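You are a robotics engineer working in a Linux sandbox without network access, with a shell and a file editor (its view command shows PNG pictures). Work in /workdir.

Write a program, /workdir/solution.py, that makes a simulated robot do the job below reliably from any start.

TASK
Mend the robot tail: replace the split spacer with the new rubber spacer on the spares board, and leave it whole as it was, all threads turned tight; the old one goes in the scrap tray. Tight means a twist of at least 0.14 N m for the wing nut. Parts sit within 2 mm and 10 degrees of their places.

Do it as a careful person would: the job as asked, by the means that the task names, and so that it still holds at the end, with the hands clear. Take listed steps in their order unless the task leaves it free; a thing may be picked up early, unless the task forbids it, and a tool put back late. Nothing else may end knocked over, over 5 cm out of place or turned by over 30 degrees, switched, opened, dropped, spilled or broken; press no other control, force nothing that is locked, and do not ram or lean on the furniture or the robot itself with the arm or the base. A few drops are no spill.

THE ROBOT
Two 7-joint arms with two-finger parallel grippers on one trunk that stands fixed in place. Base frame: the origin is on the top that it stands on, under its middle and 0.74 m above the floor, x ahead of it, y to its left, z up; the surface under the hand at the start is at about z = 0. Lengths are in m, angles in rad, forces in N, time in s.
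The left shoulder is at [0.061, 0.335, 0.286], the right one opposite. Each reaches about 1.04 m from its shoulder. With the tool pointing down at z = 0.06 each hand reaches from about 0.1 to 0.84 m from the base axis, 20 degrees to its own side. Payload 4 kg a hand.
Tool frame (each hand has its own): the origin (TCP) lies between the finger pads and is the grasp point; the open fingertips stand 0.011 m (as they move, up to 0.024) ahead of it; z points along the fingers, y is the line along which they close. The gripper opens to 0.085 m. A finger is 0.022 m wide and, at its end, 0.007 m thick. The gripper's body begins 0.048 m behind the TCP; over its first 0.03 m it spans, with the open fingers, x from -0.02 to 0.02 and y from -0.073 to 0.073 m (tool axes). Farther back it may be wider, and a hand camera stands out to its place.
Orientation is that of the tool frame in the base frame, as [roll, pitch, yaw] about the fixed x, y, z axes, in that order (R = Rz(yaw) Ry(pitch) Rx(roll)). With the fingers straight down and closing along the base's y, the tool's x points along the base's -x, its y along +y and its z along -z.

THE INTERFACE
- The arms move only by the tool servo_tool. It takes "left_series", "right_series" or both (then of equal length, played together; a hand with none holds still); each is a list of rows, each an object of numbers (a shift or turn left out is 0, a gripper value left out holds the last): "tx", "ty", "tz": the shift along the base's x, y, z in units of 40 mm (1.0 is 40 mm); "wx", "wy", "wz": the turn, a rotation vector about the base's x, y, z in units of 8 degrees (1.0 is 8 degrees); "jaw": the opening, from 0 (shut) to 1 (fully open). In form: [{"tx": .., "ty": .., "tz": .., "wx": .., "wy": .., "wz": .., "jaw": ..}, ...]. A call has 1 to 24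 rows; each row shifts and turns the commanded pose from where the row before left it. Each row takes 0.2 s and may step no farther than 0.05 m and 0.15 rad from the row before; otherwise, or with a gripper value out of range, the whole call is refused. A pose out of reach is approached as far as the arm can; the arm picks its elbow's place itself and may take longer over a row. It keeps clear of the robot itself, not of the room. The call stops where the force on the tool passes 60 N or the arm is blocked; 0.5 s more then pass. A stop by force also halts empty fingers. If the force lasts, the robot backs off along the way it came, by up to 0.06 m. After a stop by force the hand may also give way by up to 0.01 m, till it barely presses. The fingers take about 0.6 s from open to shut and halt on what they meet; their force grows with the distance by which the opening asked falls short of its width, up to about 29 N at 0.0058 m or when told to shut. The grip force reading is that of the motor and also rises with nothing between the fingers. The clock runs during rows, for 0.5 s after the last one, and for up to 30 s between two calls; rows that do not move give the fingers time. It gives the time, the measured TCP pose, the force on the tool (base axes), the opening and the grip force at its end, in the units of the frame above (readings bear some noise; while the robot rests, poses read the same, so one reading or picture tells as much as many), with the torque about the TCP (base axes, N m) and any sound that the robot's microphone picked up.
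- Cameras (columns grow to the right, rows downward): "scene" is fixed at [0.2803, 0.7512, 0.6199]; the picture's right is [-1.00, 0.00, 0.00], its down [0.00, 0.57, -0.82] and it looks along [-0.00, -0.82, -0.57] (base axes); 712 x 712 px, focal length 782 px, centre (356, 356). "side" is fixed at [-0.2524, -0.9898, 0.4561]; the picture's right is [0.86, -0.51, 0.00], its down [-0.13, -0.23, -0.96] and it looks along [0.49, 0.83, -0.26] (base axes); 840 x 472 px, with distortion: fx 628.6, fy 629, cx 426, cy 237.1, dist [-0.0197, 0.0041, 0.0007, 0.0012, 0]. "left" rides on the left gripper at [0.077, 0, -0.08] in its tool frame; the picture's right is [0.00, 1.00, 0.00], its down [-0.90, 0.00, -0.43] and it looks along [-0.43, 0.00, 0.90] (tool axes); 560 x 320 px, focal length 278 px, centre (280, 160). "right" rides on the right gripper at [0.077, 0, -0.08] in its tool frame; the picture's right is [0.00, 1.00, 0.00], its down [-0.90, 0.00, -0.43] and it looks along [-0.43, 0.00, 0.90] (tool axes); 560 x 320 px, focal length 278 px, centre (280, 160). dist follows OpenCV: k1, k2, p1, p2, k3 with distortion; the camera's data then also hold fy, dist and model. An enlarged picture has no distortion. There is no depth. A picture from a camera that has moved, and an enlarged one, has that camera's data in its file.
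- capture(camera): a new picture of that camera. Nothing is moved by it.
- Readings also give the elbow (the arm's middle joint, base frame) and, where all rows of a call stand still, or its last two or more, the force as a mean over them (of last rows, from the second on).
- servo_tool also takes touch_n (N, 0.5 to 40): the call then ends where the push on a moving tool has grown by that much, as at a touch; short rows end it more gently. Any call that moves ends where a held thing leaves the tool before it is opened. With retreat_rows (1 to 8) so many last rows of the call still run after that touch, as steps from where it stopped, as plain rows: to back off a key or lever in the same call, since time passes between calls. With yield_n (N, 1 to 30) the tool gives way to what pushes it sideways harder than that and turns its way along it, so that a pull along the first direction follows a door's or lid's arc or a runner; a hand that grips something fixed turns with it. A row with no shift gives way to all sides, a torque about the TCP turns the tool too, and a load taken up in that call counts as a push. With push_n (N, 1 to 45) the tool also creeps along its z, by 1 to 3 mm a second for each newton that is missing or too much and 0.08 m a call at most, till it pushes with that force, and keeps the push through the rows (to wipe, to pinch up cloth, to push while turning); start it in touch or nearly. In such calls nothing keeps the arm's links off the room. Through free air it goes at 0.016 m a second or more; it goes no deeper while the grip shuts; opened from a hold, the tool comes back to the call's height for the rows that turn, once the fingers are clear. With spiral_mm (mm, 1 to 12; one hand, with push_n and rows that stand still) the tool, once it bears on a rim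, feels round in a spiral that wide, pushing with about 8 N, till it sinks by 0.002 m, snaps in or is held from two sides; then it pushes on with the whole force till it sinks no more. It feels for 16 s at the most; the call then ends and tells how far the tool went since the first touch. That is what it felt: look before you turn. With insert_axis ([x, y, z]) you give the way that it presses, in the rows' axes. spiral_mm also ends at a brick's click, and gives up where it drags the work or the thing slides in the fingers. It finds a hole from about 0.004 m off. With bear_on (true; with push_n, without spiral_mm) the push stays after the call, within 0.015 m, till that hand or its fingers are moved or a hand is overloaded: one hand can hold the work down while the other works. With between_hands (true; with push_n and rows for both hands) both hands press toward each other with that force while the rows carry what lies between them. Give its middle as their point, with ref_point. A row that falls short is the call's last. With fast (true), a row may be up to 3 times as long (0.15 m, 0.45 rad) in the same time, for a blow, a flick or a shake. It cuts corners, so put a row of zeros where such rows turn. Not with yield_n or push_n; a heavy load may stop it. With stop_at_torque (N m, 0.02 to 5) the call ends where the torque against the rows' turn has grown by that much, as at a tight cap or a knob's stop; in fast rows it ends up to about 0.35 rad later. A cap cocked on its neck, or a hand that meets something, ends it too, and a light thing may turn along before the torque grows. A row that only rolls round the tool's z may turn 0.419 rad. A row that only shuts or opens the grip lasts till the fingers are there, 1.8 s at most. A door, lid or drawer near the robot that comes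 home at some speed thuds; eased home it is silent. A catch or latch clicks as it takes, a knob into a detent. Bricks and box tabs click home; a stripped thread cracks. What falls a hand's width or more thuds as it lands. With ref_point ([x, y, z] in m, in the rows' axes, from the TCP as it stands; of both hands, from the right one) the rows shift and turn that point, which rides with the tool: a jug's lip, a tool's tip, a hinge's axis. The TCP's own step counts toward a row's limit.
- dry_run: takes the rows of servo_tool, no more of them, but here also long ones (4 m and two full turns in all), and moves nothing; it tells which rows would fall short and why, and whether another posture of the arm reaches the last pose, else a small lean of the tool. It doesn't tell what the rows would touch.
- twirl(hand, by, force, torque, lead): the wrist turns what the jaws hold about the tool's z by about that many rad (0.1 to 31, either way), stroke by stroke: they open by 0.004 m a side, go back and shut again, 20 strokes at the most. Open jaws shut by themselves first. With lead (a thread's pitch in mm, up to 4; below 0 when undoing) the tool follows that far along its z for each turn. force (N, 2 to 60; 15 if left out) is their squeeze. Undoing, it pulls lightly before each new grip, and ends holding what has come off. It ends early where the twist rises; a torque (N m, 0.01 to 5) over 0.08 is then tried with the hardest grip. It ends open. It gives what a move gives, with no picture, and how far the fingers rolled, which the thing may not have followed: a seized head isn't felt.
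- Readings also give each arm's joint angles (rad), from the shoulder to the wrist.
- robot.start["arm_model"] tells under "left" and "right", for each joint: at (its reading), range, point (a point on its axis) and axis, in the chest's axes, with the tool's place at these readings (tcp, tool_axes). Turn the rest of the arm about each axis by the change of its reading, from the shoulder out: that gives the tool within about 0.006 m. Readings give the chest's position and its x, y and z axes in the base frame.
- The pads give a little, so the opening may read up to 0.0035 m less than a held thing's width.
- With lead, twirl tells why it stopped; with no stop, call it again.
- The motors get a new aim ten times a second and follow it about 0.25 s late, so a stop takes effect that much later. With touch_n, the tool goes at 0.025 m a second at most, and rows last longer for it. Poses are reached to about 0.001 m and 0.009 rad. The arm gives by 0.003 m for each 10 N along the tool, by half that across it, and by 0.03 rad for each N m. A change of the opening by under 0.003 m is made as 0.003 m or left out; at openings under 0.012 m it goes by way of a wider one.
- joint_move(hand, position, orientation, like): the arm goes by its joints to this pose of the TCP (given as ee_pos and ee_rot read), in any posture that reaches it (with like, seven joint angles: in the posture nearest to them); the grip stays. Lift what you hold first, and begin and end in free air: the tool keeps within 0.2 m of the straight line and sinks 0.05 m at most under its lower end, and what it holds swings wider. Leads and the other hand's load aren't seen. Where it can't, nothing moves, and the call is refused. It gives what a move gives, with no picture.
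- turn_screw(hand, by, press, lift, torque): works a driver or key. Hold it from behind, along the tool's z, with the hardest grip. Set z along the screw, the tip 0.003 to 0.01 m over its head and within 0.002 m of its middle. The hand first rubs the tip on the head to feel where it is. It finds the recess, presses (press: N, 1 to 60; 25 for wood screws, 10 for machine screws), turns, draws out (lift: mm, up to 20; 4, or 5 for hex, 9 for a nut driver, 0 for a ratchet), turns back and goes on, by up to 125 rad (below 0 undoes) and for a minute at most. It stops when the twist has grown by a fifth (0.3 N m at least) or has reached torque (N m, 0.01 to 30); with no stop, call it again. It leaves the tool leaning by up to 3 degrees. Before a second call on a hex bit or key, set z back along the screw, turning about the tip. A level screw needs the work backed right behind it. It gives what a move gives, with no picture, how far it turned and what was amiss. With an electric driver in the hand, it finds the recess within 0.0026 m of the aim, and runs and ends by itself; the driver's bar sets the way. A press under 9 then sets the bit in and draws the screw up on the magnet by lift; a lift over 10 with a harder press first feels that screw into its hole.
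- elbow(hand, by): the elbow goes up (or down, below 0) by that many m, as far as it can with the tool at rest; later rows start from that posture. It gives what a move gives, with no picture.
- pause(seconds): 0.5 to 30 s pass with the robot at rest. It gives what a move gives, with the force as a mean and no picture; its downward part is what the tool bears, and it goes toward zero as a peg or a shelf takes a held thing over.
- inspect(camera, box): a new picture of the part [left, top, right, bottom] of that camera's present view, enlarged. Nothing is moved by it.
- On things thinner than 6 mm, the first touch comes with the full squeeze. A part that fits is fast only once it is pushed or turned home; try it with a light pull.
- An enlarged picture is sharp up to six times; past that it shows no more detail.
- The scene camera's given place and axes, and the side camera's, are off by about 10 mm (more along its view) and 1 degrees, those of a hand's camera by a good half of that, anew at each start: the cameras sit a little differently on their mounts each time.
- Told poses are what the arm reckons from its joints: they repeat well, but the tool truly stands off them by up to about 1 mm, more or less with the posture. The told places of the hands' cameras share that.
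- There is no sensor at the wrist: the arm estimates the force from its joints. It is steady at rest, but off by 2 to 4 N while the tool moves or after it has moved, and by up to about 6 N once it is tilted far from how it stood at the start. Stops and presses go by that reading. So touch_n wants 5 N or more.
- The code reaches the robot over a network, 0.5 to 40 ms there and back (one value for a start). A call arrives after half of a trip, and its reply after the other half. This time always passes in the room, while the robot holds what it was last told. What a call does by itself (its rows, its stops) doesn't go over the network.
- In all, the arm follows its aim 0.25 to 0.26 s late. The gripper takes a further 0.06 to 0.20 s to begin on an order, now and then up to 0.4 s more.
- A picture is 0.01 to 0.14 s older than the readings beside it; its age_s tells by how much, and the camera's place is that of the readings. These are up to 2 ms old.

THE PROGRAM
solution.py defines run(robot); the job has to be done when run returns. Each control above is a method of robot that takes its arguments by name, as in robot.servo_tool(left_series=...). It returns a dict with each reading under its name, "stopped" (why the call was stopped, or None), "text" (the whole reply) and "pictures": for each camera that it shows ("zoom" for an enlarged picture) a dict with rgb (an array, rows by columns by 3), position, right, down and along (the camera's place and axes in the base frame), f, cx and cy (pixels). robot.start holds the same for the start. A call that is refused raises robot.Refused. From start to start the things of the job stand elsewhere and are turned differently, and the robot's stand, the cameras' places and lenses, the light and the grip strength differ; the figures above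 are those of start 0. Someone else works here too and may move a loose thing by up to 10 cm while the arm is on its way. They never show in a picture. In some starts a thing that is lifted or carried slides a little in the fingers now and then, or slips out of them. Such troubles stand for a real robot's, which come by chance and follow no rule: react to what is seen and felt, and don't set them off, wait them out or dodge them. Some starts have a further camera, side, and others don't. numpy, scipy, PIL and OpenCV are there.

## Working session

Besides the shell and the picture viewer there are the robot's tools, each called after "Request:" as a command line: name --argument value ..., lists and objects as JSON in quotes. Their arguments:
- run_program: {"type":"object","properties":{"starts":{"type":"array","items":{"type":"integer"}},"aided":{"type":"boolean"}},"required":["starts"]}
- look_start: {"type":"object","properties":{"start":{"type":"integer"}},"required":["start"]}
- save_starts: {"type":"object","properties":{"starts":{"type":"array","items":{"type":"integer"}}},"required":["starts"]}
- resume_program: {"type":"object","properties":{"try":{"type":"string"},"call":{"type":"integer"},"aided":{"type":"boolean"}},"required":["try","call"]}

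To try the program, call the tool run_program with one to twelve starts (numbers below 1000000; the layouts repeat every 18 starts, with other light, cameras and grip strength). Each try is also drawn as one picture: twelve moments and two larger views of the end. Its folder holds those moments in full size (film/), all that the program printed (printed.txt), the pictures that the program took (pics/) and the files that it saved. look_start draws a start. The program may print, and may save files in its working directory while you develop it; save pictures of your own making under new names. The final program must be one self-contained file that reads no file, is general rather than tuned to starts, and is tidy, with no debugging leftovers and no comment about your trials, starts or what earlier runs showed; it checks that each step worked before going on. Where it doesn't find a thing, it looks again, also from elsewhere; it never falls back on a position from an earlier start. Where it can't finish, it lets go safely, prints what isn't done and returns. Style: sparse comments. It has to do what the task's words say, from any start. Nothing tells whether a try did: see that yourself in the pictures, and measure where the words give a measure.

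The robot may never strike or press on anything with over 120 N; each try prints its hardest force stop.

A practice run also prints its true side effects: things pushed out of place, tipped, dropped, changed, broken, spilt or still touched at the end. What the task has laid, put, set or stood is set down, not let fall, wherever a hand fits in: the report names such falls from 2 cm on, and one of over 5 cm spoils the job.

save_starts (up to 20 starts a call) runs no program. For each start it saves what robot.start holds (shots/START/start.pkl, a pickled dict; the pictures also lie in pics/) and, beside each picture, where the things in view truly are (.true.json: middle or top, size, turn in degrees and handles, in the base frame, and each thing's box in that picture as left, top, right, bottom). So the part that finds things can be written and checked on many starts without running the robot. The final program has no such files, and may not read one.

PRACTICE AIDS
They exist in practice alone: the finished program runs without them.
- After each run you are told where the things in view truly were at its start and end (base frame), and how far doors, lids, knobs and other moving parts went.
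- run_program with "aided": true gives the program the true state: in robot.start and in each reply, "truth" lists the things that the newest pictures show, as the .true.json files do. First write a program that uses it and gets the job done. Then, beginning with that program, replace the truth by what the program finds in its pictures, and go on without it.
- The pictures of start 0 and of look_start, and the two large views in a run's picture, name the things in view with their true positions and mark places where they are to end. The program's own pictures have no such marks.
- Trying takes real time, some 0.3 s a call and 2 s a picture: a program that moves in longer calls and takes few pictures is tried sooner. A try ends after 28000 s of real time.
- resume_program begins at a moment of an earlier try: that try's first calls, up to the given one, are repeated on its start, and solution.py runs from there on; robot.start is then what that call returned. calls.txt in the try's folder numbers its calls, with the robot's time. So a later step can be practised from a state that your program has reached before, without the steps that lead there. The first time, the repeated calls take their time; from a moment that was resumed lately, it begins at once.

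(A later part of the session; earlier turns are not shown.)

```bash
cd /workdir; cat dev/vis.py
```

```text
"""Mend the robot tail: strip it down to the split spacer, scrap that, and build it up again with the new one.

The left hand does all the work and finds everything with its own camera, by fitting the parts' outlines to the pictures.
"""
from functools import partial
from itertools import groupby, product

import cv2
import numpy as np
from scipy.spatial.transform import Rotation

PI = np.pi
MM = 0.001
X, Y, Z = np.eye(3)


def pose(p=(0, 0, 0), R=np.eye(3)):
    T = np.eye(4)
    T[:3, :3], T[:3, 3] = R, p
    return T


def rot(v):
    return Rotation.from_rotvec(v).as_matrix()


def rotvec(R):
    return Rotation.from_matrix(R).as_rotvec()


def apply(T, P):
    return np.asarray(P) @ T[:3, :3].T + T[:3, 3]


def nudged(T, d):
    """T shifted by d[:3] and turned by d[3:], both in its own axes."""
    return T @ pose(d[:3], rot(d[3:]))


def upright(xy, z=0.0, yaw=0.0):
    return pose([xy[0], xy[1], z], rot(Z * yaw))


def yaw_of(T):
    return np.arctan2(T[1, 0], T[0, 0])


def wrap(a, period=2 * PI):
    return (a + period / 2) % period - period / 2


inv = np.linalg.inv
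norm = np.linalg.norm


# ---------------------------------------------------------------- shapes (drawn in mm)

def line(a, b, step):
    a, b = np.array(a, float), np.array(b, float)
    n = max(1, int(round(norm(b - a) / step)))
    P = a + np.outer((np.arange(n) + 0.5) / n, b - a)
    return np.c_[P, np.tile((b - a) / norm(b - a), (n, 1))]


def ring(r, z, step):
    a = np.linspace(0, 2 * PI, max(12, int(2 * PI * r / step)), endpoint=False)
    return np.c_[r * np.cos(a), r * np.sin(a), z + 0 * a, -np.sin(a), np.cos(a), 0 * a]


def path(corners, z, step, closed=True):
    c = [(x, y, z) for x, y in corners]
    return np.vstack([line(a, b, step) for a, b in zip(c, c[1:] + c[:closed])])


def square(h):
    return [(h, h), (-h, h), (-h, -h), (h, -h)]


def turned(profile):
    r, z = np.transpose(profile)
    return lambda P: np.hypot(P[..., 0], P[..., 1]) < np.interp(P[..., 2], z, r, -1, -1)


def box(low, high):
    return lambda P: ((P > low) & (P < high)).all(-1)


class Shape:
    """A solid about its z axis: marked edges, round flanks that give outlines, and what blocks the sight."""

    def __init__(self, marks, flanks, solid, step=1.0, stretch=(1, 1, 1)):
        self.marks, self.flanks, self.solid, self.step = np.vstack(marks), flanks, solid, step
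        self.unit = np.multiply(stretch, MM)
        self.middle = np.array([0, 0, (self.marks[:, 2].min() + self.marks[:, 2].max()) / 2 * MM])
        self.radius = norm(self.marks[:, :3] * MM - self.middle, axis=1).max()

    def edges(self, eye):
        eye = eye / self.unit
        E = [self.marks]
        for (r0, z0), (r1, z1) in self.flanks:
            c = (r0 + (eye[2] - z0) * (r1 - r0) / (z1 - z0)) / max(np.hypot(*eye[:2]), 1e-6)
            if abs(c) < 1:
                for a in np.arctan2(eye[1], eye[0]) + np.arccos(c) * np.array([-1, 1]):
                    d = np.array([np.cos(a), np.sin(a), 0])
                    E.append(line(d * r0 + Z * z0, d * r1 + Z * z1, self.step))
        E = np.vstack(E)
        return E[:, :3] * self.unit, E[:, 3:]

    def hides(self, P, eye):
        ray = (eye - P) / norm(eye - P, axis=1, keepdims=True)
        return self.solid(P[:, None] / self.unit + ray[:, None] * np.geomspace(0.4, 130, 48)[:, None]).any(1)


def fin_outline(r):
    root = np.sqrt(r * r - 5.3 ** 2)
    return [(root, 5.3), (r + 13.1, 2), (r + 13.1, -2), (root, -5.3)]


def finned(r, z):
    disc, blade = turned([(r, z), (r, z + 16)]), box((0, -5.3, z), (r + 13.1, 5.3, z + 16))
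    return lambda P: disc(P) | blade(P) & (abs(P[..., 1]) < 2 + (r + 13.1 - P[..., 0]) * 0.235)


def segment_shape(r):
    rims = np.vstack([ring(r + 0.08, 16, 1.2), ring(r + 0.08, 0, 2)])
    rims = rims[(rims[:, 0] < 0) | (abs(rims[:, 1]) > 5.3)]
    fin, body, hole = fin_outline(r), finned(r, 0), box((-4.3, -4.3, -1), (4.3, 4.3, 17))
    marks = [rims, path(fin, 16, 0.8, False), path(fin, 0, 2, False), path(square(4.3), 16, 0.7), path(square(4.3), 0, 0.7)]
    return Shape(marks, [((r, 0), (r, 16))], lambda P: body(P) & ~hole(P))


def spacer_shape(stretch=(1, 1, 1)):
    outer = [(15.3, 0), (16.5, 1.2), (16.5, 8.8), (15.3, 10)]
    inner = [(7.2, -0.01), (6, 1.2), (6, 8.8), (7.2, 10.01)]
    return Shape([ring(r, z, 1.2) for r, z in outer + inner], [outer[1:3]], lambda P: turned(outer)(P) & ~turned(inner)(P), 1.0, stretch)


def tip_shape(stretch=(1, 1, 1)):
    profile = [(8.9, 0), (9, 17), (2.5, 34)]
    return Shape([ring(8.9, 0, 0.7), ring(9, 17, 2), ring(2.5, 34, 0.4)], [profile[:2], profile[1:]], turned(profile), 0.7, stretch)


def nut_shape():
    hub = [(6.95, 0), (6.95, 8), (6.4, 9)]
    bore = [(3.1, -1), (3.1, 8.4), (3.95, 9.01)]
    wing = box((4.9, -1.8, 3.6), (16.85, 1.8, 14.2))
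    marks = [ring(6.95, 0, 1.5), ring(6.95, 8, 0.8), ring(6.4, 9, 0.7), ring(3.95, 9, 0.4), ring(3.3, 0, 0.5)]
    for s in (-1, 1):
        marks.append(path([(4.9 * s, 1.8), (16.85 * s, 1.8), (16.85 * s, -1.8), (4.9 * s, -1.8)], 14.2, 0.7))
        marks.append(path([(7 * s, 1.8), (16.85 * s, 1.8), (16.85 * s, -1.8), (7 * s, -1.8)], 3.6, 1.5, False))
    return Shape(marks, [hub[:2]], lambda P: turned(hub)(P) & ~turned(bore)(P) | wing(P) | wing(P * [-1, 1, 1]))


def rod_shape():
    thread = [(3, 147), (3, 175.5), (2, 177)]
    bar = box((-4, -4, 20), (4, 4, 144))
    return Shape([ring(2, 177, 0.25), ring(3, 175.5, 0.5)], [((3, 164), (3, 175.5))], lambda P: turned(thread)(P) | bar(P), 0.6)


def plate_shape():
    sides = [line(rot(Z * a) @ (52, -46, z), rot(Z * a) @ (52, 46, z), 3) for a in np.arange(4) * PI / 2 for z in (0, 14)]
    column = turned([(31, 0), (31, 45), (20, 120), (16, 147)])
    return Shape(sides, [], lambda P: box((-52, -52, 0), (52, 52, 14))(P) | column(P))


def fins_shape(levels):
    bodies = [finned(r, z) for r, z in levels]
    marks = [path(fin_outline(r), z + 16, 1, False) for r, z in levels]
    return Shape(marks, [], lambda P: np.any([body(P) for body in bodies], 0))


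# ---------------------------------------------------------------- pictures

CAMERA = pose([0.0768, 0, -0.08], np.array([[0, -0.903, -0.4296], [1, 0, 0], [0, -0.4296, 0.903]]))


class View:
    """One picture of the hand camera, with the hand's pose and the camera's mount."""

    def __init__(self, picture, tcp, mount, width):
        axes = np.array([picture[k] for k in ('right', 'down', 'along')], float).T
        self.hand = pose(tcp, rot(rotvec(axes @ CAMERA[:3, :3].T)))
        self.rgb = np.asarray(picture['rgb'], np.float32)
        self.f, self.centre = picture['f'], np.array([picture['cx'], picture['cy']]) - 0.5
        self.size = np.array(self.rgb.shape[1::-1])
        self.width, self.slopes = width, {}
        self.set_mount(mount)

    def set_mount(self, mount):
        self.camera = self.hand @ mount
        self.eye = self.camera[:3, 3]

    def project(self, P):
        C = (P - self.eye) @ self.camera[:3, :3]
        return self.centre + self.f * C[..., :2] / np.maximum(C[..., 2:], 1e-3)

    def ground(self, uv, z):
        ray = np.concatenate([(uv - self.centre) / self.f, np.ones_like(uv[..., :1], float)], -1) @ self.camera[:3, :3].T
        return self.eye + ray * (z - self.eye[2]) / np.minimum(ray[..., 2:], -1e-3)

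    def inside(self, uv, margin=2):
        return ((uv > margin) & (uv < self.size - 1 - margin)).all(-1)

    def sample(self, image, uv):
        return cv2.remap(image, np.float32(uv).reshape(-1, uv.shape[-2], 2), None, cv2.INTER_LINEAR).reshape(uv.shape[:-1] + (-1,))

    def contrast(self, uv, n, blur):
        """How sharply the colour changes at these pixels along n rather than across it."""
        if blur not in self.slopes:
            r, g, b = cv2.GaussianBlur(self.rgb, (0, 0), blur).transpose(2, 0, 1)
            level = cv2.GaussianBlur(self.rgb.mean(2), (0, 0), 6)[..., None] + 25
            gy, gx = np.gradient(np.dstack([(r + g + b) / 3, 0.8 * (r - b), g - (r + b) / 2]), axis=(0, 1)) / level * blur * 2.5
            self.slopes[blur] = np.dstack([(gx * gx).sum(2), (gx * gy).sum(2), (gy * gy).sum(2)]).astype(np.float32)
        J = self.sample(self.slopes[blur], uv)
        along = J[..., 0] * n[..., 0] ** 2 + 2 * J[..., 1] * n[..., 0] * n[..., 1] + J[..., 2] * n[..., 1] ** 2
        return np.sqrt(np.maximum(along, 0)) - np.sqrt(np.maximum(J[..., 0] + J[..., 2] - along, 0))

    def behind_fingers(self, P):
        tool = inv(self.hand)
        P, eye = apply(tool, P), apply(tool, self.eye)
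        S = P[:, None] + (eye - P)[:, None] * np.linspace(0.01, 0.8, 40)[:, None]
        tips = reach_of(self.width)
        return ((abs(S[..., 0]) < 0.0115) & (abs(S[..., 1]) > self.width / 2) & (S[..., 2] < tips)
                & (abs(S[..., 1]) < self.width / 2 + 0.007 + 0.6 * (tips - S[..., 2]))).any(1)

    def outline(self, shape, T, others=()):
        """The shape's edge points that this picture should show: in its own frame, as pixels, and their normals."""
        eye = apply(inv(T), self.eye)
        P, along = shape.edges(eye)
        W = apply(T, P)
        uv = self.project(W)
        keep = self.inside(uv) & ~shape.hides(P, eye) & ~self.behind_fingers(W)
        for other, place in others:
            keep &= ~other.hides(apply(inv(place), W), apply(inv(place), self.eye))
        d = (self.project(apply(T, P + along * 1e-4)) - uv)[keep]
        return P[keep], uv[keep], d[:, ::-1] * [1, -1] / (norm(d, axis=1, keepdims=True) + 1e-9)

    def colour(self, P):
        uv = self.project(P)
        return self.sample(self.rgb, uv[self.inside(uv)][None])[0] if self.inside(uv).any() else np.zeros((0, 3))


def reach_of(width):
    """How far the fingertips stand ahead of the TCP."""
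    return np.interp(width, [0.017, 0.033, 0.038, 0.05, 0.085], [0.024, 0.023, 0.0225, 0.0208, 0.011])


def strength(c):
    c = np.maximum(c, 0)
    return c * c / (c * c + 0.05 ** 2)


def slide(view, shape, T, span, others=()):
    """The best level shift of T within span, and its score."""
    P, uv, n = view.outline(shape, T, others)
    if len(P) < 20:
        return 0.0, T
    middle = apply(T, shape.middle)
    reach = min(span * view.f / norm(middle - view.eye), 90)
    stride = max(2.0, reach / 16)
    steps = np.arange(-int(reach / stride), int(reach / stride) + 1) * stride
    shifts = np.stack(np.meshgrid(steps, steps), -1).reshape(-1, 2)
    few = np.linspace(0, len(P) - 1, min(len(P), 110)).astype(int)
    scores = strength(view.contrast(uv[few] + shifts[:, None], n[few], 2.0 if stride < 3.5 else 3.0)).mean(1)
    shift = view.ground(view.project(middle) + shifts[scores.argmax()], middle[2]) - middle
    return scores.max(), pose(shift) @ T


def matches(view, shape, T, reach, others=()):
    """For each edge point, the nearest strong edge of the picture along its normal."""
    P, uv, n = view.outline(shape, T, others)
    if len(P) == 0:
        return P, uv, n, np.zeros(0), np.zeros(0)
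    s = np.arange(-reach, reach + 0.1, 0.5)
    c = view.contrast(uv[:, None] + s[:, None] * n[:, None], n[:, None], 1.0)
    peak = np.zeros(c.shape, bool)
    peak[:, 1:-1] = (c[:, 1:-1] >= c[:, :-2]) & (c[:, 1:-1] > c[:, 2:])
    worth = np.sqrt(np.maximum(c, 0)) * peak * np.exp(-(s / reach) ** 2 * 1.5)
    k, rows = np.clip(worth.argmax(1), 1, len(s) - 2), np.arange(len(P))
    a, b, d = c[rows, k - 1], c[rows, k], c[rows, k + 1]
    off = s[k] + np.clip(0.25 * (a - d) / (a - 2 * b + d - 1e-9), -0.5, 0.5)
    return P, uv + off[:, None] * n, n, strength(b) * peak[rows, k], off


def agreement(found, within):
    """The share of the edge points that have a strong edge within about so many pixels."""
    weight, off = found[3:]
    return float((weight * np.exp(-(off / within) ** 2)).mean()) if len(off) >= 20 else 0.0


def misfit(view, T, found):
    P, uv, n = found[:3]
    return ((view.project(apply(T, P)) - uv) * n).sum(1)


def solve(errors, x, weight, scales):
    """Robust Gauss-Newton on pixel errors, with a unit prior on x."""
    for scale in scales:
        e = errors(x)
        J = np.array([errors(x + d) - e for d in np.eye(len(x)) * 1e-3]).T * 1e3
        w = 0.25 * weight / (scale ** 2 + e ** 2)
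        x = x - np.linalg.solve(J.T @ (J * w[:, None]) + np.eye(len(x)), J.T @ (w * e) + x)
    return x


def refine(view, shape, T, sigma, others=(), prior=None):
    """Fit the pose to the picture's edges; sigma tells how far each of its six values may stray from the prior."""
    sigma = np.array(sigma, float)
    prior = T if prior is None else prior
    D = inv(prior) @ T
    x = np.r_[D[:3, 3], rotvec(D[:3, :3])] / sigma
    for reach, scale in ((7, 3), (4, 1.5), (3, 1), (2.5, 0.7)):
        found = matches(view, shape, nudged(prior, x * sigma), reach, others)
        if len(found[0]) < 20:
            return 0.0, T
        x = solve(lambda x: misfit(view, nudged(prior, x * sigma), found), x, found[3], [scale] * 3)
    T = nudged(prior, x * sigma)
    return agreement(matches(view, shape, T, 2.5, others), 1.2), T


def locate(view, shape, guesses, span, sigma, others=(), keep=3):
    """The best fit near any of the guessed poses: (score, pose)."""
    starts = sorted((slide(view, shape, T, span, others) for T in guesses), key=lambda s: -s[0])
    return max((refine(view, shape, T, sigma, others) for _, T in starts[:keep]), key=lambda s: s[0])
```

```bash
cd /workdir; sed -n 1,470p dev/ctl.py
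```

```text
# ---------------------------------------------------------------- arm

DOWN = np.diag([-1.0, 1.0, -1.0])
UPPER_ARM, FOREARM, WRIST = 0.421, 0.314, 0.31
MARGIN = 0.005


class Mishap(Exception):
    """A step went wrong in a way that a fresh look may mend."""


class OutOfReach(Mishap):
    """The arm can't get somewhere from the posture that it is in."""


class NoRoom(OutOfReach):
    """None of the hand's poses for a step is clear and in reach."""


def hand_pose(p, twist, pitch=0.0):
    return pose(p, rot(Z * twist) @ rot(Y * pitch) @ DOWN)


def raised(T, dz):
    return pose(Z * dz) @ T


def at_height(T, z):
    return raised(T, z - T[2, 3])


def swing_twist(T):
    axis = np.cross(-Z, T[:3, 2])
    swing = axis * np.arctan2(norm(axis), -T[2, 2]) / (norm(axis) + 1e-12)
    return swing, yaw_of(rot(-swing) @ T[:3, :3] @ DOWN)


def level(T):
    """The hand's pose with the fingers set straight down."""
    return hand_pose(T[:3, 3], swing_twist(T)[1])


class Arm:
    def __init__(self, robot, side):
        self.robot, self.side = robot, side
        self.shoulder = np.add(robot.start['chest position'], robot.start['arm_model'][side]['point'][1])
        self.read(robot.start)
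        self.aim = self.T

    def read(self, reply):
        value = lambda name: reply[self.side + '_' + name]
        self.T = pose(value('ee_pos'), Rotation.from_euler('xyz', value('ee_rot')).as_matrix())
        self.force, self.torque = np.array(value('contact_force')), value('moment')[2]
        self.width, self.squeeze, self.roll = value('grip_width'), value('finger_force'), value('joint angles')[6]
        self.text = reply['text']
        self.time = reply['time_s']  #DEV

    def easy_twist(self, T):
        """The twist at which the wrist's roll is in the middle of its range."""
        wrist = apply(T, -WRIST * Z) - self.shoulder
        return np.arctan2(wrist[1], wrist[0]) + PI

    def twist(self, T):
        middle = self.easy_twist(T)
        return middle + wrap(swing_twist(T)[1] - middle)

    def strain(self, T):
        """How awkward a pose is for the arm; infinite where it is out of reach."""
        wrist = apply(T, -WRIST * Z) - self.shoulder
        d, roll = norm(wrist), self.twist(T) - self.easy_twist(T)
        if not 0.255 < d < 0.715 or abs(roll) > 2.55:
            return np.inf
        side = np.cross(Z, wrist) / norm(wrist[:2])
        elbow = rot(-side * np.arccos((UPPER_ARM ** 2 + d * d - FOREARM ** 2) / (2 * UPPER_ARM * d))) @ wrist * UPPER_ARM / d
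        bend = np.arctan2(np.cross(wrist - elbow, T[:3, 2]) @ side, (wrist - elbow) @ T[:3, 2])
        cramped = max(0, 0.3 - d) * 10 + max(0, d - 0.67) * 10 + max(0, 0.25 - bend) + max(0, bend - 1.7) * 4
        from_other_arm = norm(wrist[:2] + (0, 2 * self.shoulder[1]))
        aslant = abs(T[:3, 2] @ side)
        return 0.3 * (roll / 2) ** 4 + 2 * aslant ** 2 + 25 * max(0, aslant - 0.5) ** 2 + cramped + max(0, 0.19 - from_other_arm) * 40

    def between(self, start, goal, step, turn):
        (s0, t0), (s1, t1) = swing_twist(start), swing_twist(goal)
        by = wrap(t1 - t0)
        if abs(by) > 0.5 and self.side == 'left':
            by = self.twist(goal) - self.twist(start)
        shift = goal[:3, 3] - start[:3, 3]
        n = int(np.ceil(max(norm(shift) / step, (norm(s1 - s0) + abs(by)) / turn)))
        share = np.cumsum(np.r_[0.5, np.ones(n - 1), 0.5, 0.15] if n > 1 else [0.7, 0.3])
        return [pose(start[:3, 3] + f * shift, rot(s0 + f * (s1 - s0)) @ rot(Z * (t0 + f * by)) @ DOWN) for f in share / share[-1]]

    def rows(self, poses):
        T, rows = self.aim, []
        for goal in poses:
            shift, turn = np.round(goal[:3, 3] - T[:3, 3], 4), np.round(rotvec(goal[:3, :3] @ T[:3, :3].T), 3)
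            T = pose(T[:3, 3] + shift, rot(turn) @ T[:3, :3])
            rows.append(dict(zip(('tx', 'ty', 'tz', 'wx', 'wy', 'wz'), np.r_[shift / 0.04, turn / np.radians(8)].tolist())))
        return {self.side + '_series': rows}, T

    def can_reach(self, *goals):
        legs = [self.between(a, b, 0.3, 0.9) for a, b in zip((self.aim,) + goals, goals)]
        poses = [T for leg in legs for T in leg[:-2] + leg[-1:]]
        return len(poses) <= 24 and 'fall short' not in self.robot.dry_run(**self.rows(poses)[0])['text']

    def push(self, goal, step=0.04, turn=0.143, **options):
        """Go toward the goal; False if a touch ended the move."""
        poses = self.between(self.aim, goal, step, turn)
        for i in range(0, len(poses), 24):
            rows, end = self.rows(poses[i:i + 24])
            reply = self.robot.servo_tool(**rows, **options)
            self.read(reply)
            self.aim = self.T if reply['stopped'] else end
            if reply['stopped']:
                if 'as was asked' not in reply['stopped']:
                    raise Mishap(reply['stopped'])
                return False
        return True

    def move(self, goal, **pace):
        """A move through free air."""
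        self.push(goal, **pace)
        error = self.T[:3, 3] - goal[:3, 3]
        if norm(error) > 0.005 or norm(rotvec(self.T[:3, :3] @ goal[:3, :3].T)) > 0.04:
            self.aim = self.T
            raise OutOfReach('the hand fell short of its goal')
        self.aim = pose(0.4 * error) @ self.aim

    def settle(self, goal, **pace):
        """A move through free air that ends within a third of a millimetre sideways."""
        self.move(goal, **pace)
        for _ in range(2):
            if norm(self.T[:2, 3] - goal[:2, 3]) > 0.35 * MM:
                self.aim = pose(self.T[:3, 3], self.aim[:3, :3])
                self.push(goal)

    def feel(self, z, force=7, step=0.005, slack=2 * MM):
        """Go straight up or down to z; stops at a touch that lasts. Tells how far it fell short."""
        while True:
            before = self.T[2, 3]
            arrived = self.push(at_height(self.aim, z), step=step, touch_n=force)
            short = abs(self.T[2, 3] - z)
            if arrived or short < slack or abs(self.T[2, 3] - before) < 1.5 * MM:
                return short

    def jaws(self, width):
        self.read(self.robot.servo_tool(**{self.side + '_series': [{'jaw': float(min(width / 0.085, 1))}]}))


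def finger_points(width):
    y, tips = width / 2, reach_of(width)
    ends = [(x, y + d, tips) for x in (-0.011, 0, 0.011) for d in (0, 0.007)]
    flank = ((0.018, 0.014), (0.028, 0.03), (0.036, 0.045), (0, 0.045))
    return np.array(ends + [(x, y + d, tips - back) for x in (-0.014, 0.014) for d, back in flank])


def hand_points(width, margin=MARGIN):
    """Points on the hand's outside, in its own frame; all but the fingers' with some margin."""
    half, wrist = list(finger_points(width)), 0.048 + 2.4 * margin
    half += [(x * (0.022 + margin), d, margin - 0.048) for x in (-1, 1) for d in (0, 0.04, 0.072 + margin)]
    half += [(x, d, margin - 0.055) for x in (0.05, 0.07, 0.09, 0.1 + 2 * margin) for d in (0, 0.018, 0.03 + margin)]
    half += [(wrist * np.cos(a), wrist * np.sin(a), z) for a in np.arange(5) * PI / 4 for z in np.linspace(-0.09, -0.33, 7)]
    return np.vstack([half, np.multiply(half, [1, -1, 1])])


# ---------------------------------------------------------------- table

WOOD, BOARD, TRAY, GREY, ORANGE, OTHER, UNSEEN = range(7)
TINTS = np.array([(0, 0), (-0.27, -0.11), (0.75, -0.17), (-0.13, -0.22), (0.52, 0.58)])
CELL = 0.004
GRID = np.stack(np.meshgrid(np.arange(-0.04, 0.8, CELL), np.arange(-0.64, 0.72, CELL), [0.0], indexing='ij'), -1)[:, :, 0]


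def tint(rgb):
    logs = np.log(rgb + 8)
    return logs[..., :2] - logs[..., 1:]


def morph(mask, how, size):
    return cv2.morphologyEx(np.uint8(mask), how, cv2.getStructuringElement(cv2.MORPH_ELLIPSE, (size, size))) > 0


def blobs(mask, least):
    count, labels, stats, _ = cv2.connectedComponentsWithStats(np.uint8(mask))
    order = sorted(range(1, count), key=lambda i: -stats[i, cv2.CC_STAT_AREA])
    return [labels == i for i in order if stats[i, cv2.CC_STAT_AREA] >= least]


def hull(points, shape):
    mask = np.zeros(shape, np.uint8)
    cv2.fillConvexPoly(mask, cv2.convexHull(np.int32(np.clip(points, -4000, 4000))), 1)
    return mask > 0


def depth_in(mask):
    return cv2.distanceTransform(np.uint8(mask), cv2.DIST_L2, 5) * CELL


def distance_to(p):
    return norm(GRID[..., :2] - p[:2], axis=-1)


class Table:
    """What lies where on the table top, judged by colour against the bare wood."""

    def __init__(self, views):
        near = GRID[(abs(GRID[..., 0] - 0.24) < 0.12) & (abs(GRID[..., 1]) < 0.4)][::3]
        wood = np.vstack([view.colour(near) for view in views])
        self.tint, self.light = np.median(tint(wood), 0), np.median(wood.mean(1))
        self.label = np.full(GRID.shape[:2], UNSEEN)
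        self.tall = np.zeros(GRID.shape[:2], bool)

    def classify(self, rgb):
        gap = norm((tint(rgb) - self.tint)[..., None, :] - TINTS, axis=-1)
        label = gap.argmin(-1)
        return np.where(gap.min(-1) < np.array([0.13, 0.12, 0.45, 0.2, 0.4])[label], label, OTHER)

    def labels(self, view, known=()):
        """The picture's colour classes, with the fingers and the known things blanked."""
        label = self.classify(cv2.GaussianBlur(view.rgb, (0, 0), 0.8))
        hidden = np.zeros(label.shape, bool)
        for points in [apply(view.hand, finger_points(view.width) * (1, side, 1)) for side in (-1, 1)] + list(known):
            hidden |= hull(view.project(points), label.shape)
        return np.where(morph(hidden, cv2.MORPH_DILATE, 11), UNSEEN, label)

    def note(self, view, known, lasting=False):
        uv = view.project(GRID)
        col, row = np.int32(np.clip(uv + 0.5, 0, view.size - 1)).transpose(2, 0, 1)
        label = np.where(view.inside(uv), self.labels(view, known)[row, col], UNSEEN)
        self.label = np.where(label == UNSEEN, self.label, label)
        if lasting:
            for blob in blobs(morph((label != WOOD) & (label != UNSEEN) & (label != TRAY), cv2.MORPH_OPEN, 5), 0.02 / CELL ** 2):
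                self.tall |= morph(blob, cv2.MORPH_CLOSE, 13)
            self.tall = ~np.any(blobs(~self.tall, 0.01 / CELL ** 2), 0)

    def outline(self, label):
        found = blobs(morph(morph((self.label == label) & ~self.tall, cv2.MORPH_OPEN, 3), cv2.MORPH_CLOSE, 5), 0.002 / CELL ** 2)
        return morph(hull(np.argwhere(found[0])[:, ::-1], self.tall.shape), cv2.MORPH_DILATE, 3) if found else np.zeros_like(self.tall)

    def covers(self, label, p):
        return self.outline(label)[distance_to(p) < CELL].any()

    def heights(self, margin):
        """A guess at the heights; unknown things are taken to rise steeply from their outlines."""
        board, tray = self.outline(BOARD), self.outline(TRAY)
        strange = (self.label != WOOD) & ((self.label != UNSEEN) | (GRID[..., 0] > 0.5))
        strange = morph(strange & ~morph(board, cv2.MORPH_DILATE, 9) & ~tray, cv2.MORPH_OPEN, 3) | self.tall
        return np.maximum(np.maximum(0.008 * board, 0.032 * tray), strange * np.minimum(4 * margin + (1.4 + 120 * margin) * depth_in(strange), 0.6))

    def room(self):
        """How far each place is from anything but bare wood."""
        return np.minimum(depth_in(~morph(self.label != WOOD, cv2.MORPH_OPEN, 2)), depth_in(~self.tall) - 0.025)

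    def stand_place(self, views):
        """Where a grey column stands on a dark plate amid the wood."""
        places = GRID[::2, ::2].reshape(-1, 1, 3)
        circle = np.array([(np.cos(a), np.sin(a), 0) for a in np.arange(16) * PI / 8])
        score = 0
        for view in views:
            label = self.labels(view)
            dark = (label == GREY) & (view.rgb.mean(2) < 0.72 * self.light)
            for mask, points in ((dark, 0.046 * circle + 0.014 * Z), (label == WOOD, 0.085 * circle),
                                 ((label == GREY) & ~dark, np.outer(np.linspace(0.04, 0.11, 6), Z))):
                score = score + view.sample(np.float32(mask), view.project(places + points))[..., 0].mean(1)
        return places[score.argmax(), 0]


# ---------------------------------------------------------------- the tail

ROD_TOP, THREAD_START, PITCH, FREE_TURNS, HUB, TIGHT = 0.177, 0.155, 0.001, 7, 0.014, 0.14
ROD, PLATE, SPACER, TIP = rod_shape(), plate_shape(), spacer_shape(), tip_shape()
SQUEEZED = {SPACER: [SPACER, spacer_shape((1.02, 0.96, 1))], TIP: [tip_shape((1, 0.98, 1))]}
FINS = fins_shape([(28, 28), (25, 54), (22, 80)])
TAIL_PROFILE = [(0.047, 0.07), (0.042, 0.125), (0.035, 0.167), (0.014, 0.203)]
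TURNS = np.arange(-12, 12) * PI / 12
LEAN = (-0.56, 1.15)


class Part:
    def __init__(self, name, shape, width, seat, colour, period=None, tips=2.5 * MM, pitch=0.0, leans=(), slack=0.55, purity=0.75):
        """period: its symmetry; tips, pitch: how it is gripped; leans: how it may lie; slack: from what tilt it rights itself;
        purity: how much of it shows its colour at the least."""
        self.name, self.shape, self.width, self.seat, self.colour = name, shape, width, seat, colour
        self.period, self.tips, self.pitch, self.leans, self.slack, self.purity = period, tips, pitch, leans, slack, purity
        self.disc = shape is SPACER or period == 2 * PI
        grid = np.mgrid[-33:35:2, -33:35:2, 0:35:2].reshape(3, -1).T + 0.3
        self.filling = grid[shape.solid(grid)] * MM
        self.pose, self.on_tail = None, False

    @property
    def middle(self):
        return apply(self.pose, self.shape.middle)

    @property
    def stands(self):
        return self.pose[2, 2] > 0.7

    @property
    def is_low(self):
        return self.pose[2, 3] < 0.08

    @property
    def upside_down(self):
        return self.pose[2, 2] < -0.9

    @property
    def heading(self):
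        axis = self.pose[:3, 1 if self.upside_down else 2]
        return np.arctan2(axis[1], axis[0])

    def bottom(self, T):
        return apply(T, self.shape.marks[:, :3] * MM)[:, 2].min()

    def points(self, T=None):
        return apply(self.pose if T is None else T, self.shape.marks[::5, :3] * MM)

    def leeway(self, sigma):
        return np.multiply(sigma, [1, 1, 1, 1, 1, 1 if self.period else 1e-3])

    def grip(self, turn, pitch=0.0, tips=None):
        """The hand's pose in the part's frame, with the lowest corner of the pads at the height tips."""
        x = -0.012 * pitch
        height = (self.tips if tips is None else tips) + (0.011 - abs(x)) * abs(np.sin(pitch))
        return hand_pose(Z * height, turn, pitch) @ pose((-x, 0, -reach_of(self.width)))

    def grips(self):
        """Ways to take it, each with its cost."""
        if not self.stands:
            return [] if self.disc else self.side_grips()
        turns = [(0, turn) for turn in TURNS]
        if self.period == PI:
            turns = [(0, -PI / 2), (0, PI / 2)]
        elif self.period:
            turns = [(2 * abs(d), turn + d) for turn in (0, PI) for d in (-0.5, 0, 0.5)]
        if self.on_tail:
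            return [(cost + 0.2 * (pitch < 0), self.grip(turn, pitch)) for cost, turn in turns for pitch in {self.pitch, -self.pitch}]
        weight = 12 if self.period else 2
        return [(cost + weight * abs(abs(pitch) - self.pitch) + 0.2 * (pitch < 0) + 300 * more, self.grip(turn, pitch, self.tips + more))
                for cost, turn in turns for pitch in np.arange(-3, 4) * 0.25 for more in (0, 1.5 * MM, 3 * MM)]

    def side_grips(self):
        """Ways to take it where it lies on its side: aslant to stand it up, or else just to lay it better."""
        dip = -self.pose[2, 2]
        askew = 0 if self.period else 40 * abs(dip)
        if self.period and dip < 0.3:
            ways = [(0, 0.013, PI, 0)]
        else:
            ways = [(askew, 0.013 - 0.009 * dip, PI, LEAN[0]), (askew + 0.5, 0.013 - 0.009 * dip, 0, 1.0 + 0.25 * np.clip(dip, 0, 0.6))]
        ways += [(9 + 3 * abs(pitch), 0.009, turn, pitch) for turn in (0, PI) for pitch in np.arange(-3, 4) * 0.25]
        frame = lambda along: inv(self.pose) @ upright(apply(self.pose, Z * along), self.bottom(self.pose), self.heading)
        return [(cost + 300 * tips, frame(along) @ self.grip(turn, pitch, tips)) for cost, along, turn, pitch in ways for tips in (MM, 2 * MM)]

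    def at_origin(self, R):
        """Its pose when it touches the ground at the origin, turned by R."""
        T = pose(R=R) @ pose(-self.shape.middle)
        return raised(T, -self.bottom(T))

    def poses_near(self, T, eye):
        """T a little nearer to the eye, farther from it, and tilted to four sides."""
        middle = apply(T, self.shape.middle)
        sight = (eye - middle) / norm(eye - middle)
        changes = [pose(d * sight) for d in (-0.004, 0.004)] + [pose(R=rot(a * axis)) for a in (-0.12, 0.12) for axis in (X, Y)]
        return [pose(middle) @ change @ pose(-middle) @ T for change in changes]

    def rests(self, xy):
        """Ways in which it may lie near xy."""
        yaws = np.arange(0, self.period, PI / 12) if self.period else [0.0]
        poses = [upright(xy, z, yaw) for z in (0, 0.008, 0.014) for yaw in yaws]
        for tilt, roll in self.leans:
            T = self.at_origin(rot(Y * tilt) @ rot(Z * (PI / 2 + roll)))
            poses += [upright(xy, z, yaw) @ T for z in (0, 0.011)[:1 + (tilt > 1.5)] for yaw in TURNS[::1 + (tilt < 1.5)]]
        return poses


class Job:
    def __init__(self, robot):
        self.robot = robot
        self.arm, self.other_arm = Arm(robot, 'left'), Arm(robot, 'right')
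        self.troubles = (Mishap, robot.Refused, ValueError, cv2.error)
        self.mount = CAMERA
        self.stand = self.table = self.tray = self.held = self.in_hand = None
        segment = [(PI / 2, -0.5)] + [(0.43, roll) for roll in TURNS[::3]]
        spacer = [(0.43, 0), (0.9, 0), (PI / 2, 0)]
        nut = [(PI / 2, -0.25), (PI / 2, 0), (PI / 2, 0.25), (2.22, 0), (PI, 0)]
        self.tip = Part('tip', TIP, 0.018, 0.167, ORANGE, tips=3 * MM, leans=[(PI / 2, 0)], slack=0.15, purity=0.5)
        self.nut = Part('wing nut', nut_shape(), 0.034, 0.149, GREY, period=PI, leans=nut, slack=0.6, purity=0.25)
        self.upper = Part('top segment', segment_shape(16), 0.032, 0.131, GREY, period=2 * PI, tips=3.5 * MM, leans=segment)
        self.spacer = Part('top spacer', SPACER, 0.033, 0.121, ORANGE, tips=2 * MM, leans=spacer)
        self.lower = Part('second segment', segment_shape(19), 0.038, 0.105, GREY, period=2 * PI, tips=5.5 * MM, leans=segment)
        self.split = Part('split spacer', SPACER, 0.033, 0.096, OTHER, tips=1.5 * MM, pitch=0.5, leans=spacer, purity=0.25)
        self.new = Part('new spacer', SPACER, 0.033, 0.096, ORANGE, leans=spacer)
        self.stack = [self.tip, self.nut, self.upper, self.spacer, self.lower]
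        self.parts = self.stack + [self.split, self.new]

    # ------------------------------------------------------------ getting about

    def loose_parts(self, but=None):
        return [p for p in self.parts if p.pose is not None and not p.on_tail and p not in (self.held, but)]

    def terrain(self, target=None, tail=True, margin=MARGIN):
        """The height of everything that the hand must keep over, except the part that it is after."""
        H = self.table.heights(margin)
        if self.tray is not None:
            H[(abs(apply(inv(self.tray), GRID)[..., :2]) < (0.049, 0.039)).all(-1)] = 0
        if target is not None and not target.on_tail:
            H[(distance_to(target.middle) < target.shape.radius + 0.012) & (H > 0.009) & ~self.table.outline(TRAY)] = 0
        for part in self.loose_parts(target):
            footprint = hull((part.points()[:, 1::-1] - GRID[0, 0, 1::-1]) / CELL + 0.5, H.shape)
            H = np.maximum(H, morph(footprint, cv2.MORPH_DILATE, 3) * part.points()[:, 2].max())
        if tail:
            local = apply(inv(self.stand), GRID)
            H = np.maximum(H, 0.014 * (abs(local).max(-1) < 0.055))
            girth = np.where((local[..., 0] > 0) & (abs(local[..., 1]) < 0.012), 1, 0.74 if target else 1)
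            for radius, height in TAIL_PROFILE:
                H = np.maximum(H, height * (norm(local, axis=-1) < radius * girth))
        return H

    def clearance(self, T, H, points):
        P = apply(T, points)
        i, j = np.clip(np.int32((P[:, :2] - GRID[0, 0, :2]) / CELL + 0.5), 0, np.array(H.shape) - 1).T
        return (P[:, 2] - H[i, j]).min()

    def choose(self, options, H, width, margin=MARGIN):
        """The cheapest of the (cost, hand pose) options that is clear and in reach."""
        points = np.vstack([hand_points(width, margin), hand_points(width + 0.014, margin)])
        ranked = sorted(((cost + self.arm.strain(T), T) for cost, T in options), key=lambda o: o[0])
        clear = (T for cost, T in ranked if cost < np.inf and T[2, 2] < -0.38 and self.clearance(T, H, points) > 0.5 * MM)
        for _, T in zip(range(25), clear):
            if any(self.arm.can_reach(*route) for route in self.routes(T)):
                return T
        raise NoRoom('no clear pose is in reach')

    def routes(self, goal):
        """Ways up, across and down to a pose: the direct one, then one on which the hand goes upright."""
        arm, H = self.arm, self.terrain()
        points = hand_points(arm.width)
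        if self.held:
            points = np.vstack([points, self.held.points(self.in_hand)])

        def across(start, end):
            way = arm.between(at_height(start, 0), at_height(end, 0), 0.008, 0.1)
            high = max([0.012 - self.clearance(T, H, points) for T in way] + [start[2, 3], end[2, 3]])
            while high < 0.26 and min(norm(apply(raised(T, high), -WRIST * Z) - arm.shoulder) for T in way) < 0.26:
                high += 0.02
            return [at_height(start, high), at_height(end, high)]

        yield across(arm.aim, goal) + [goal]
        if max(arm.aim[2, 2], goal[2, 2]) > -0.99:
            leave, arrive = across(arm.aim, level(arm.aim)), across(level(goal), goal)
            yield leave + across(leave[1], arrive[0]) + arrive + [goal]

    def travel(self, goal):
        """Go to a pose in free air."""
        arm, routes = self.arm, list(self.routes(goal))
        for T in next((route for route in routes if len(routes) > 1 and arm.can_reach(*route)), routes[0]):
            if not np.allclose(T, arm.aim, atol=0.002):
                arm.move(T, step=0.04 if abs(T[2, 3] - arm.aim[2, 3]) < 0.003 and not self.held else 0.025)

    def rise(self, z):
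        """Go up to this height, with the hand upright and within easy reach."""
        arm = self.arm
        out = (arm.aim[:3, 3] - arm.shoulder) * (1, 1, 0)
        T = pose(-out * max(0, 1 - 0.55 / norm(out))) @ level(arm.aim)
        if self.stand is not None and T[2, 3] < 0.3:
            self.travel(raised(T, max(0, 0.04 - self.clearance(T, self.terrain(), hand_points(arm.width)))))
        arm.move(at_height(T, z))

    def take_posture(self):
        """Bring the arm, high over the table, into the posture from which it reaches best."""
        try:
            self.rise(0.4)
        except OutOfReach:
```

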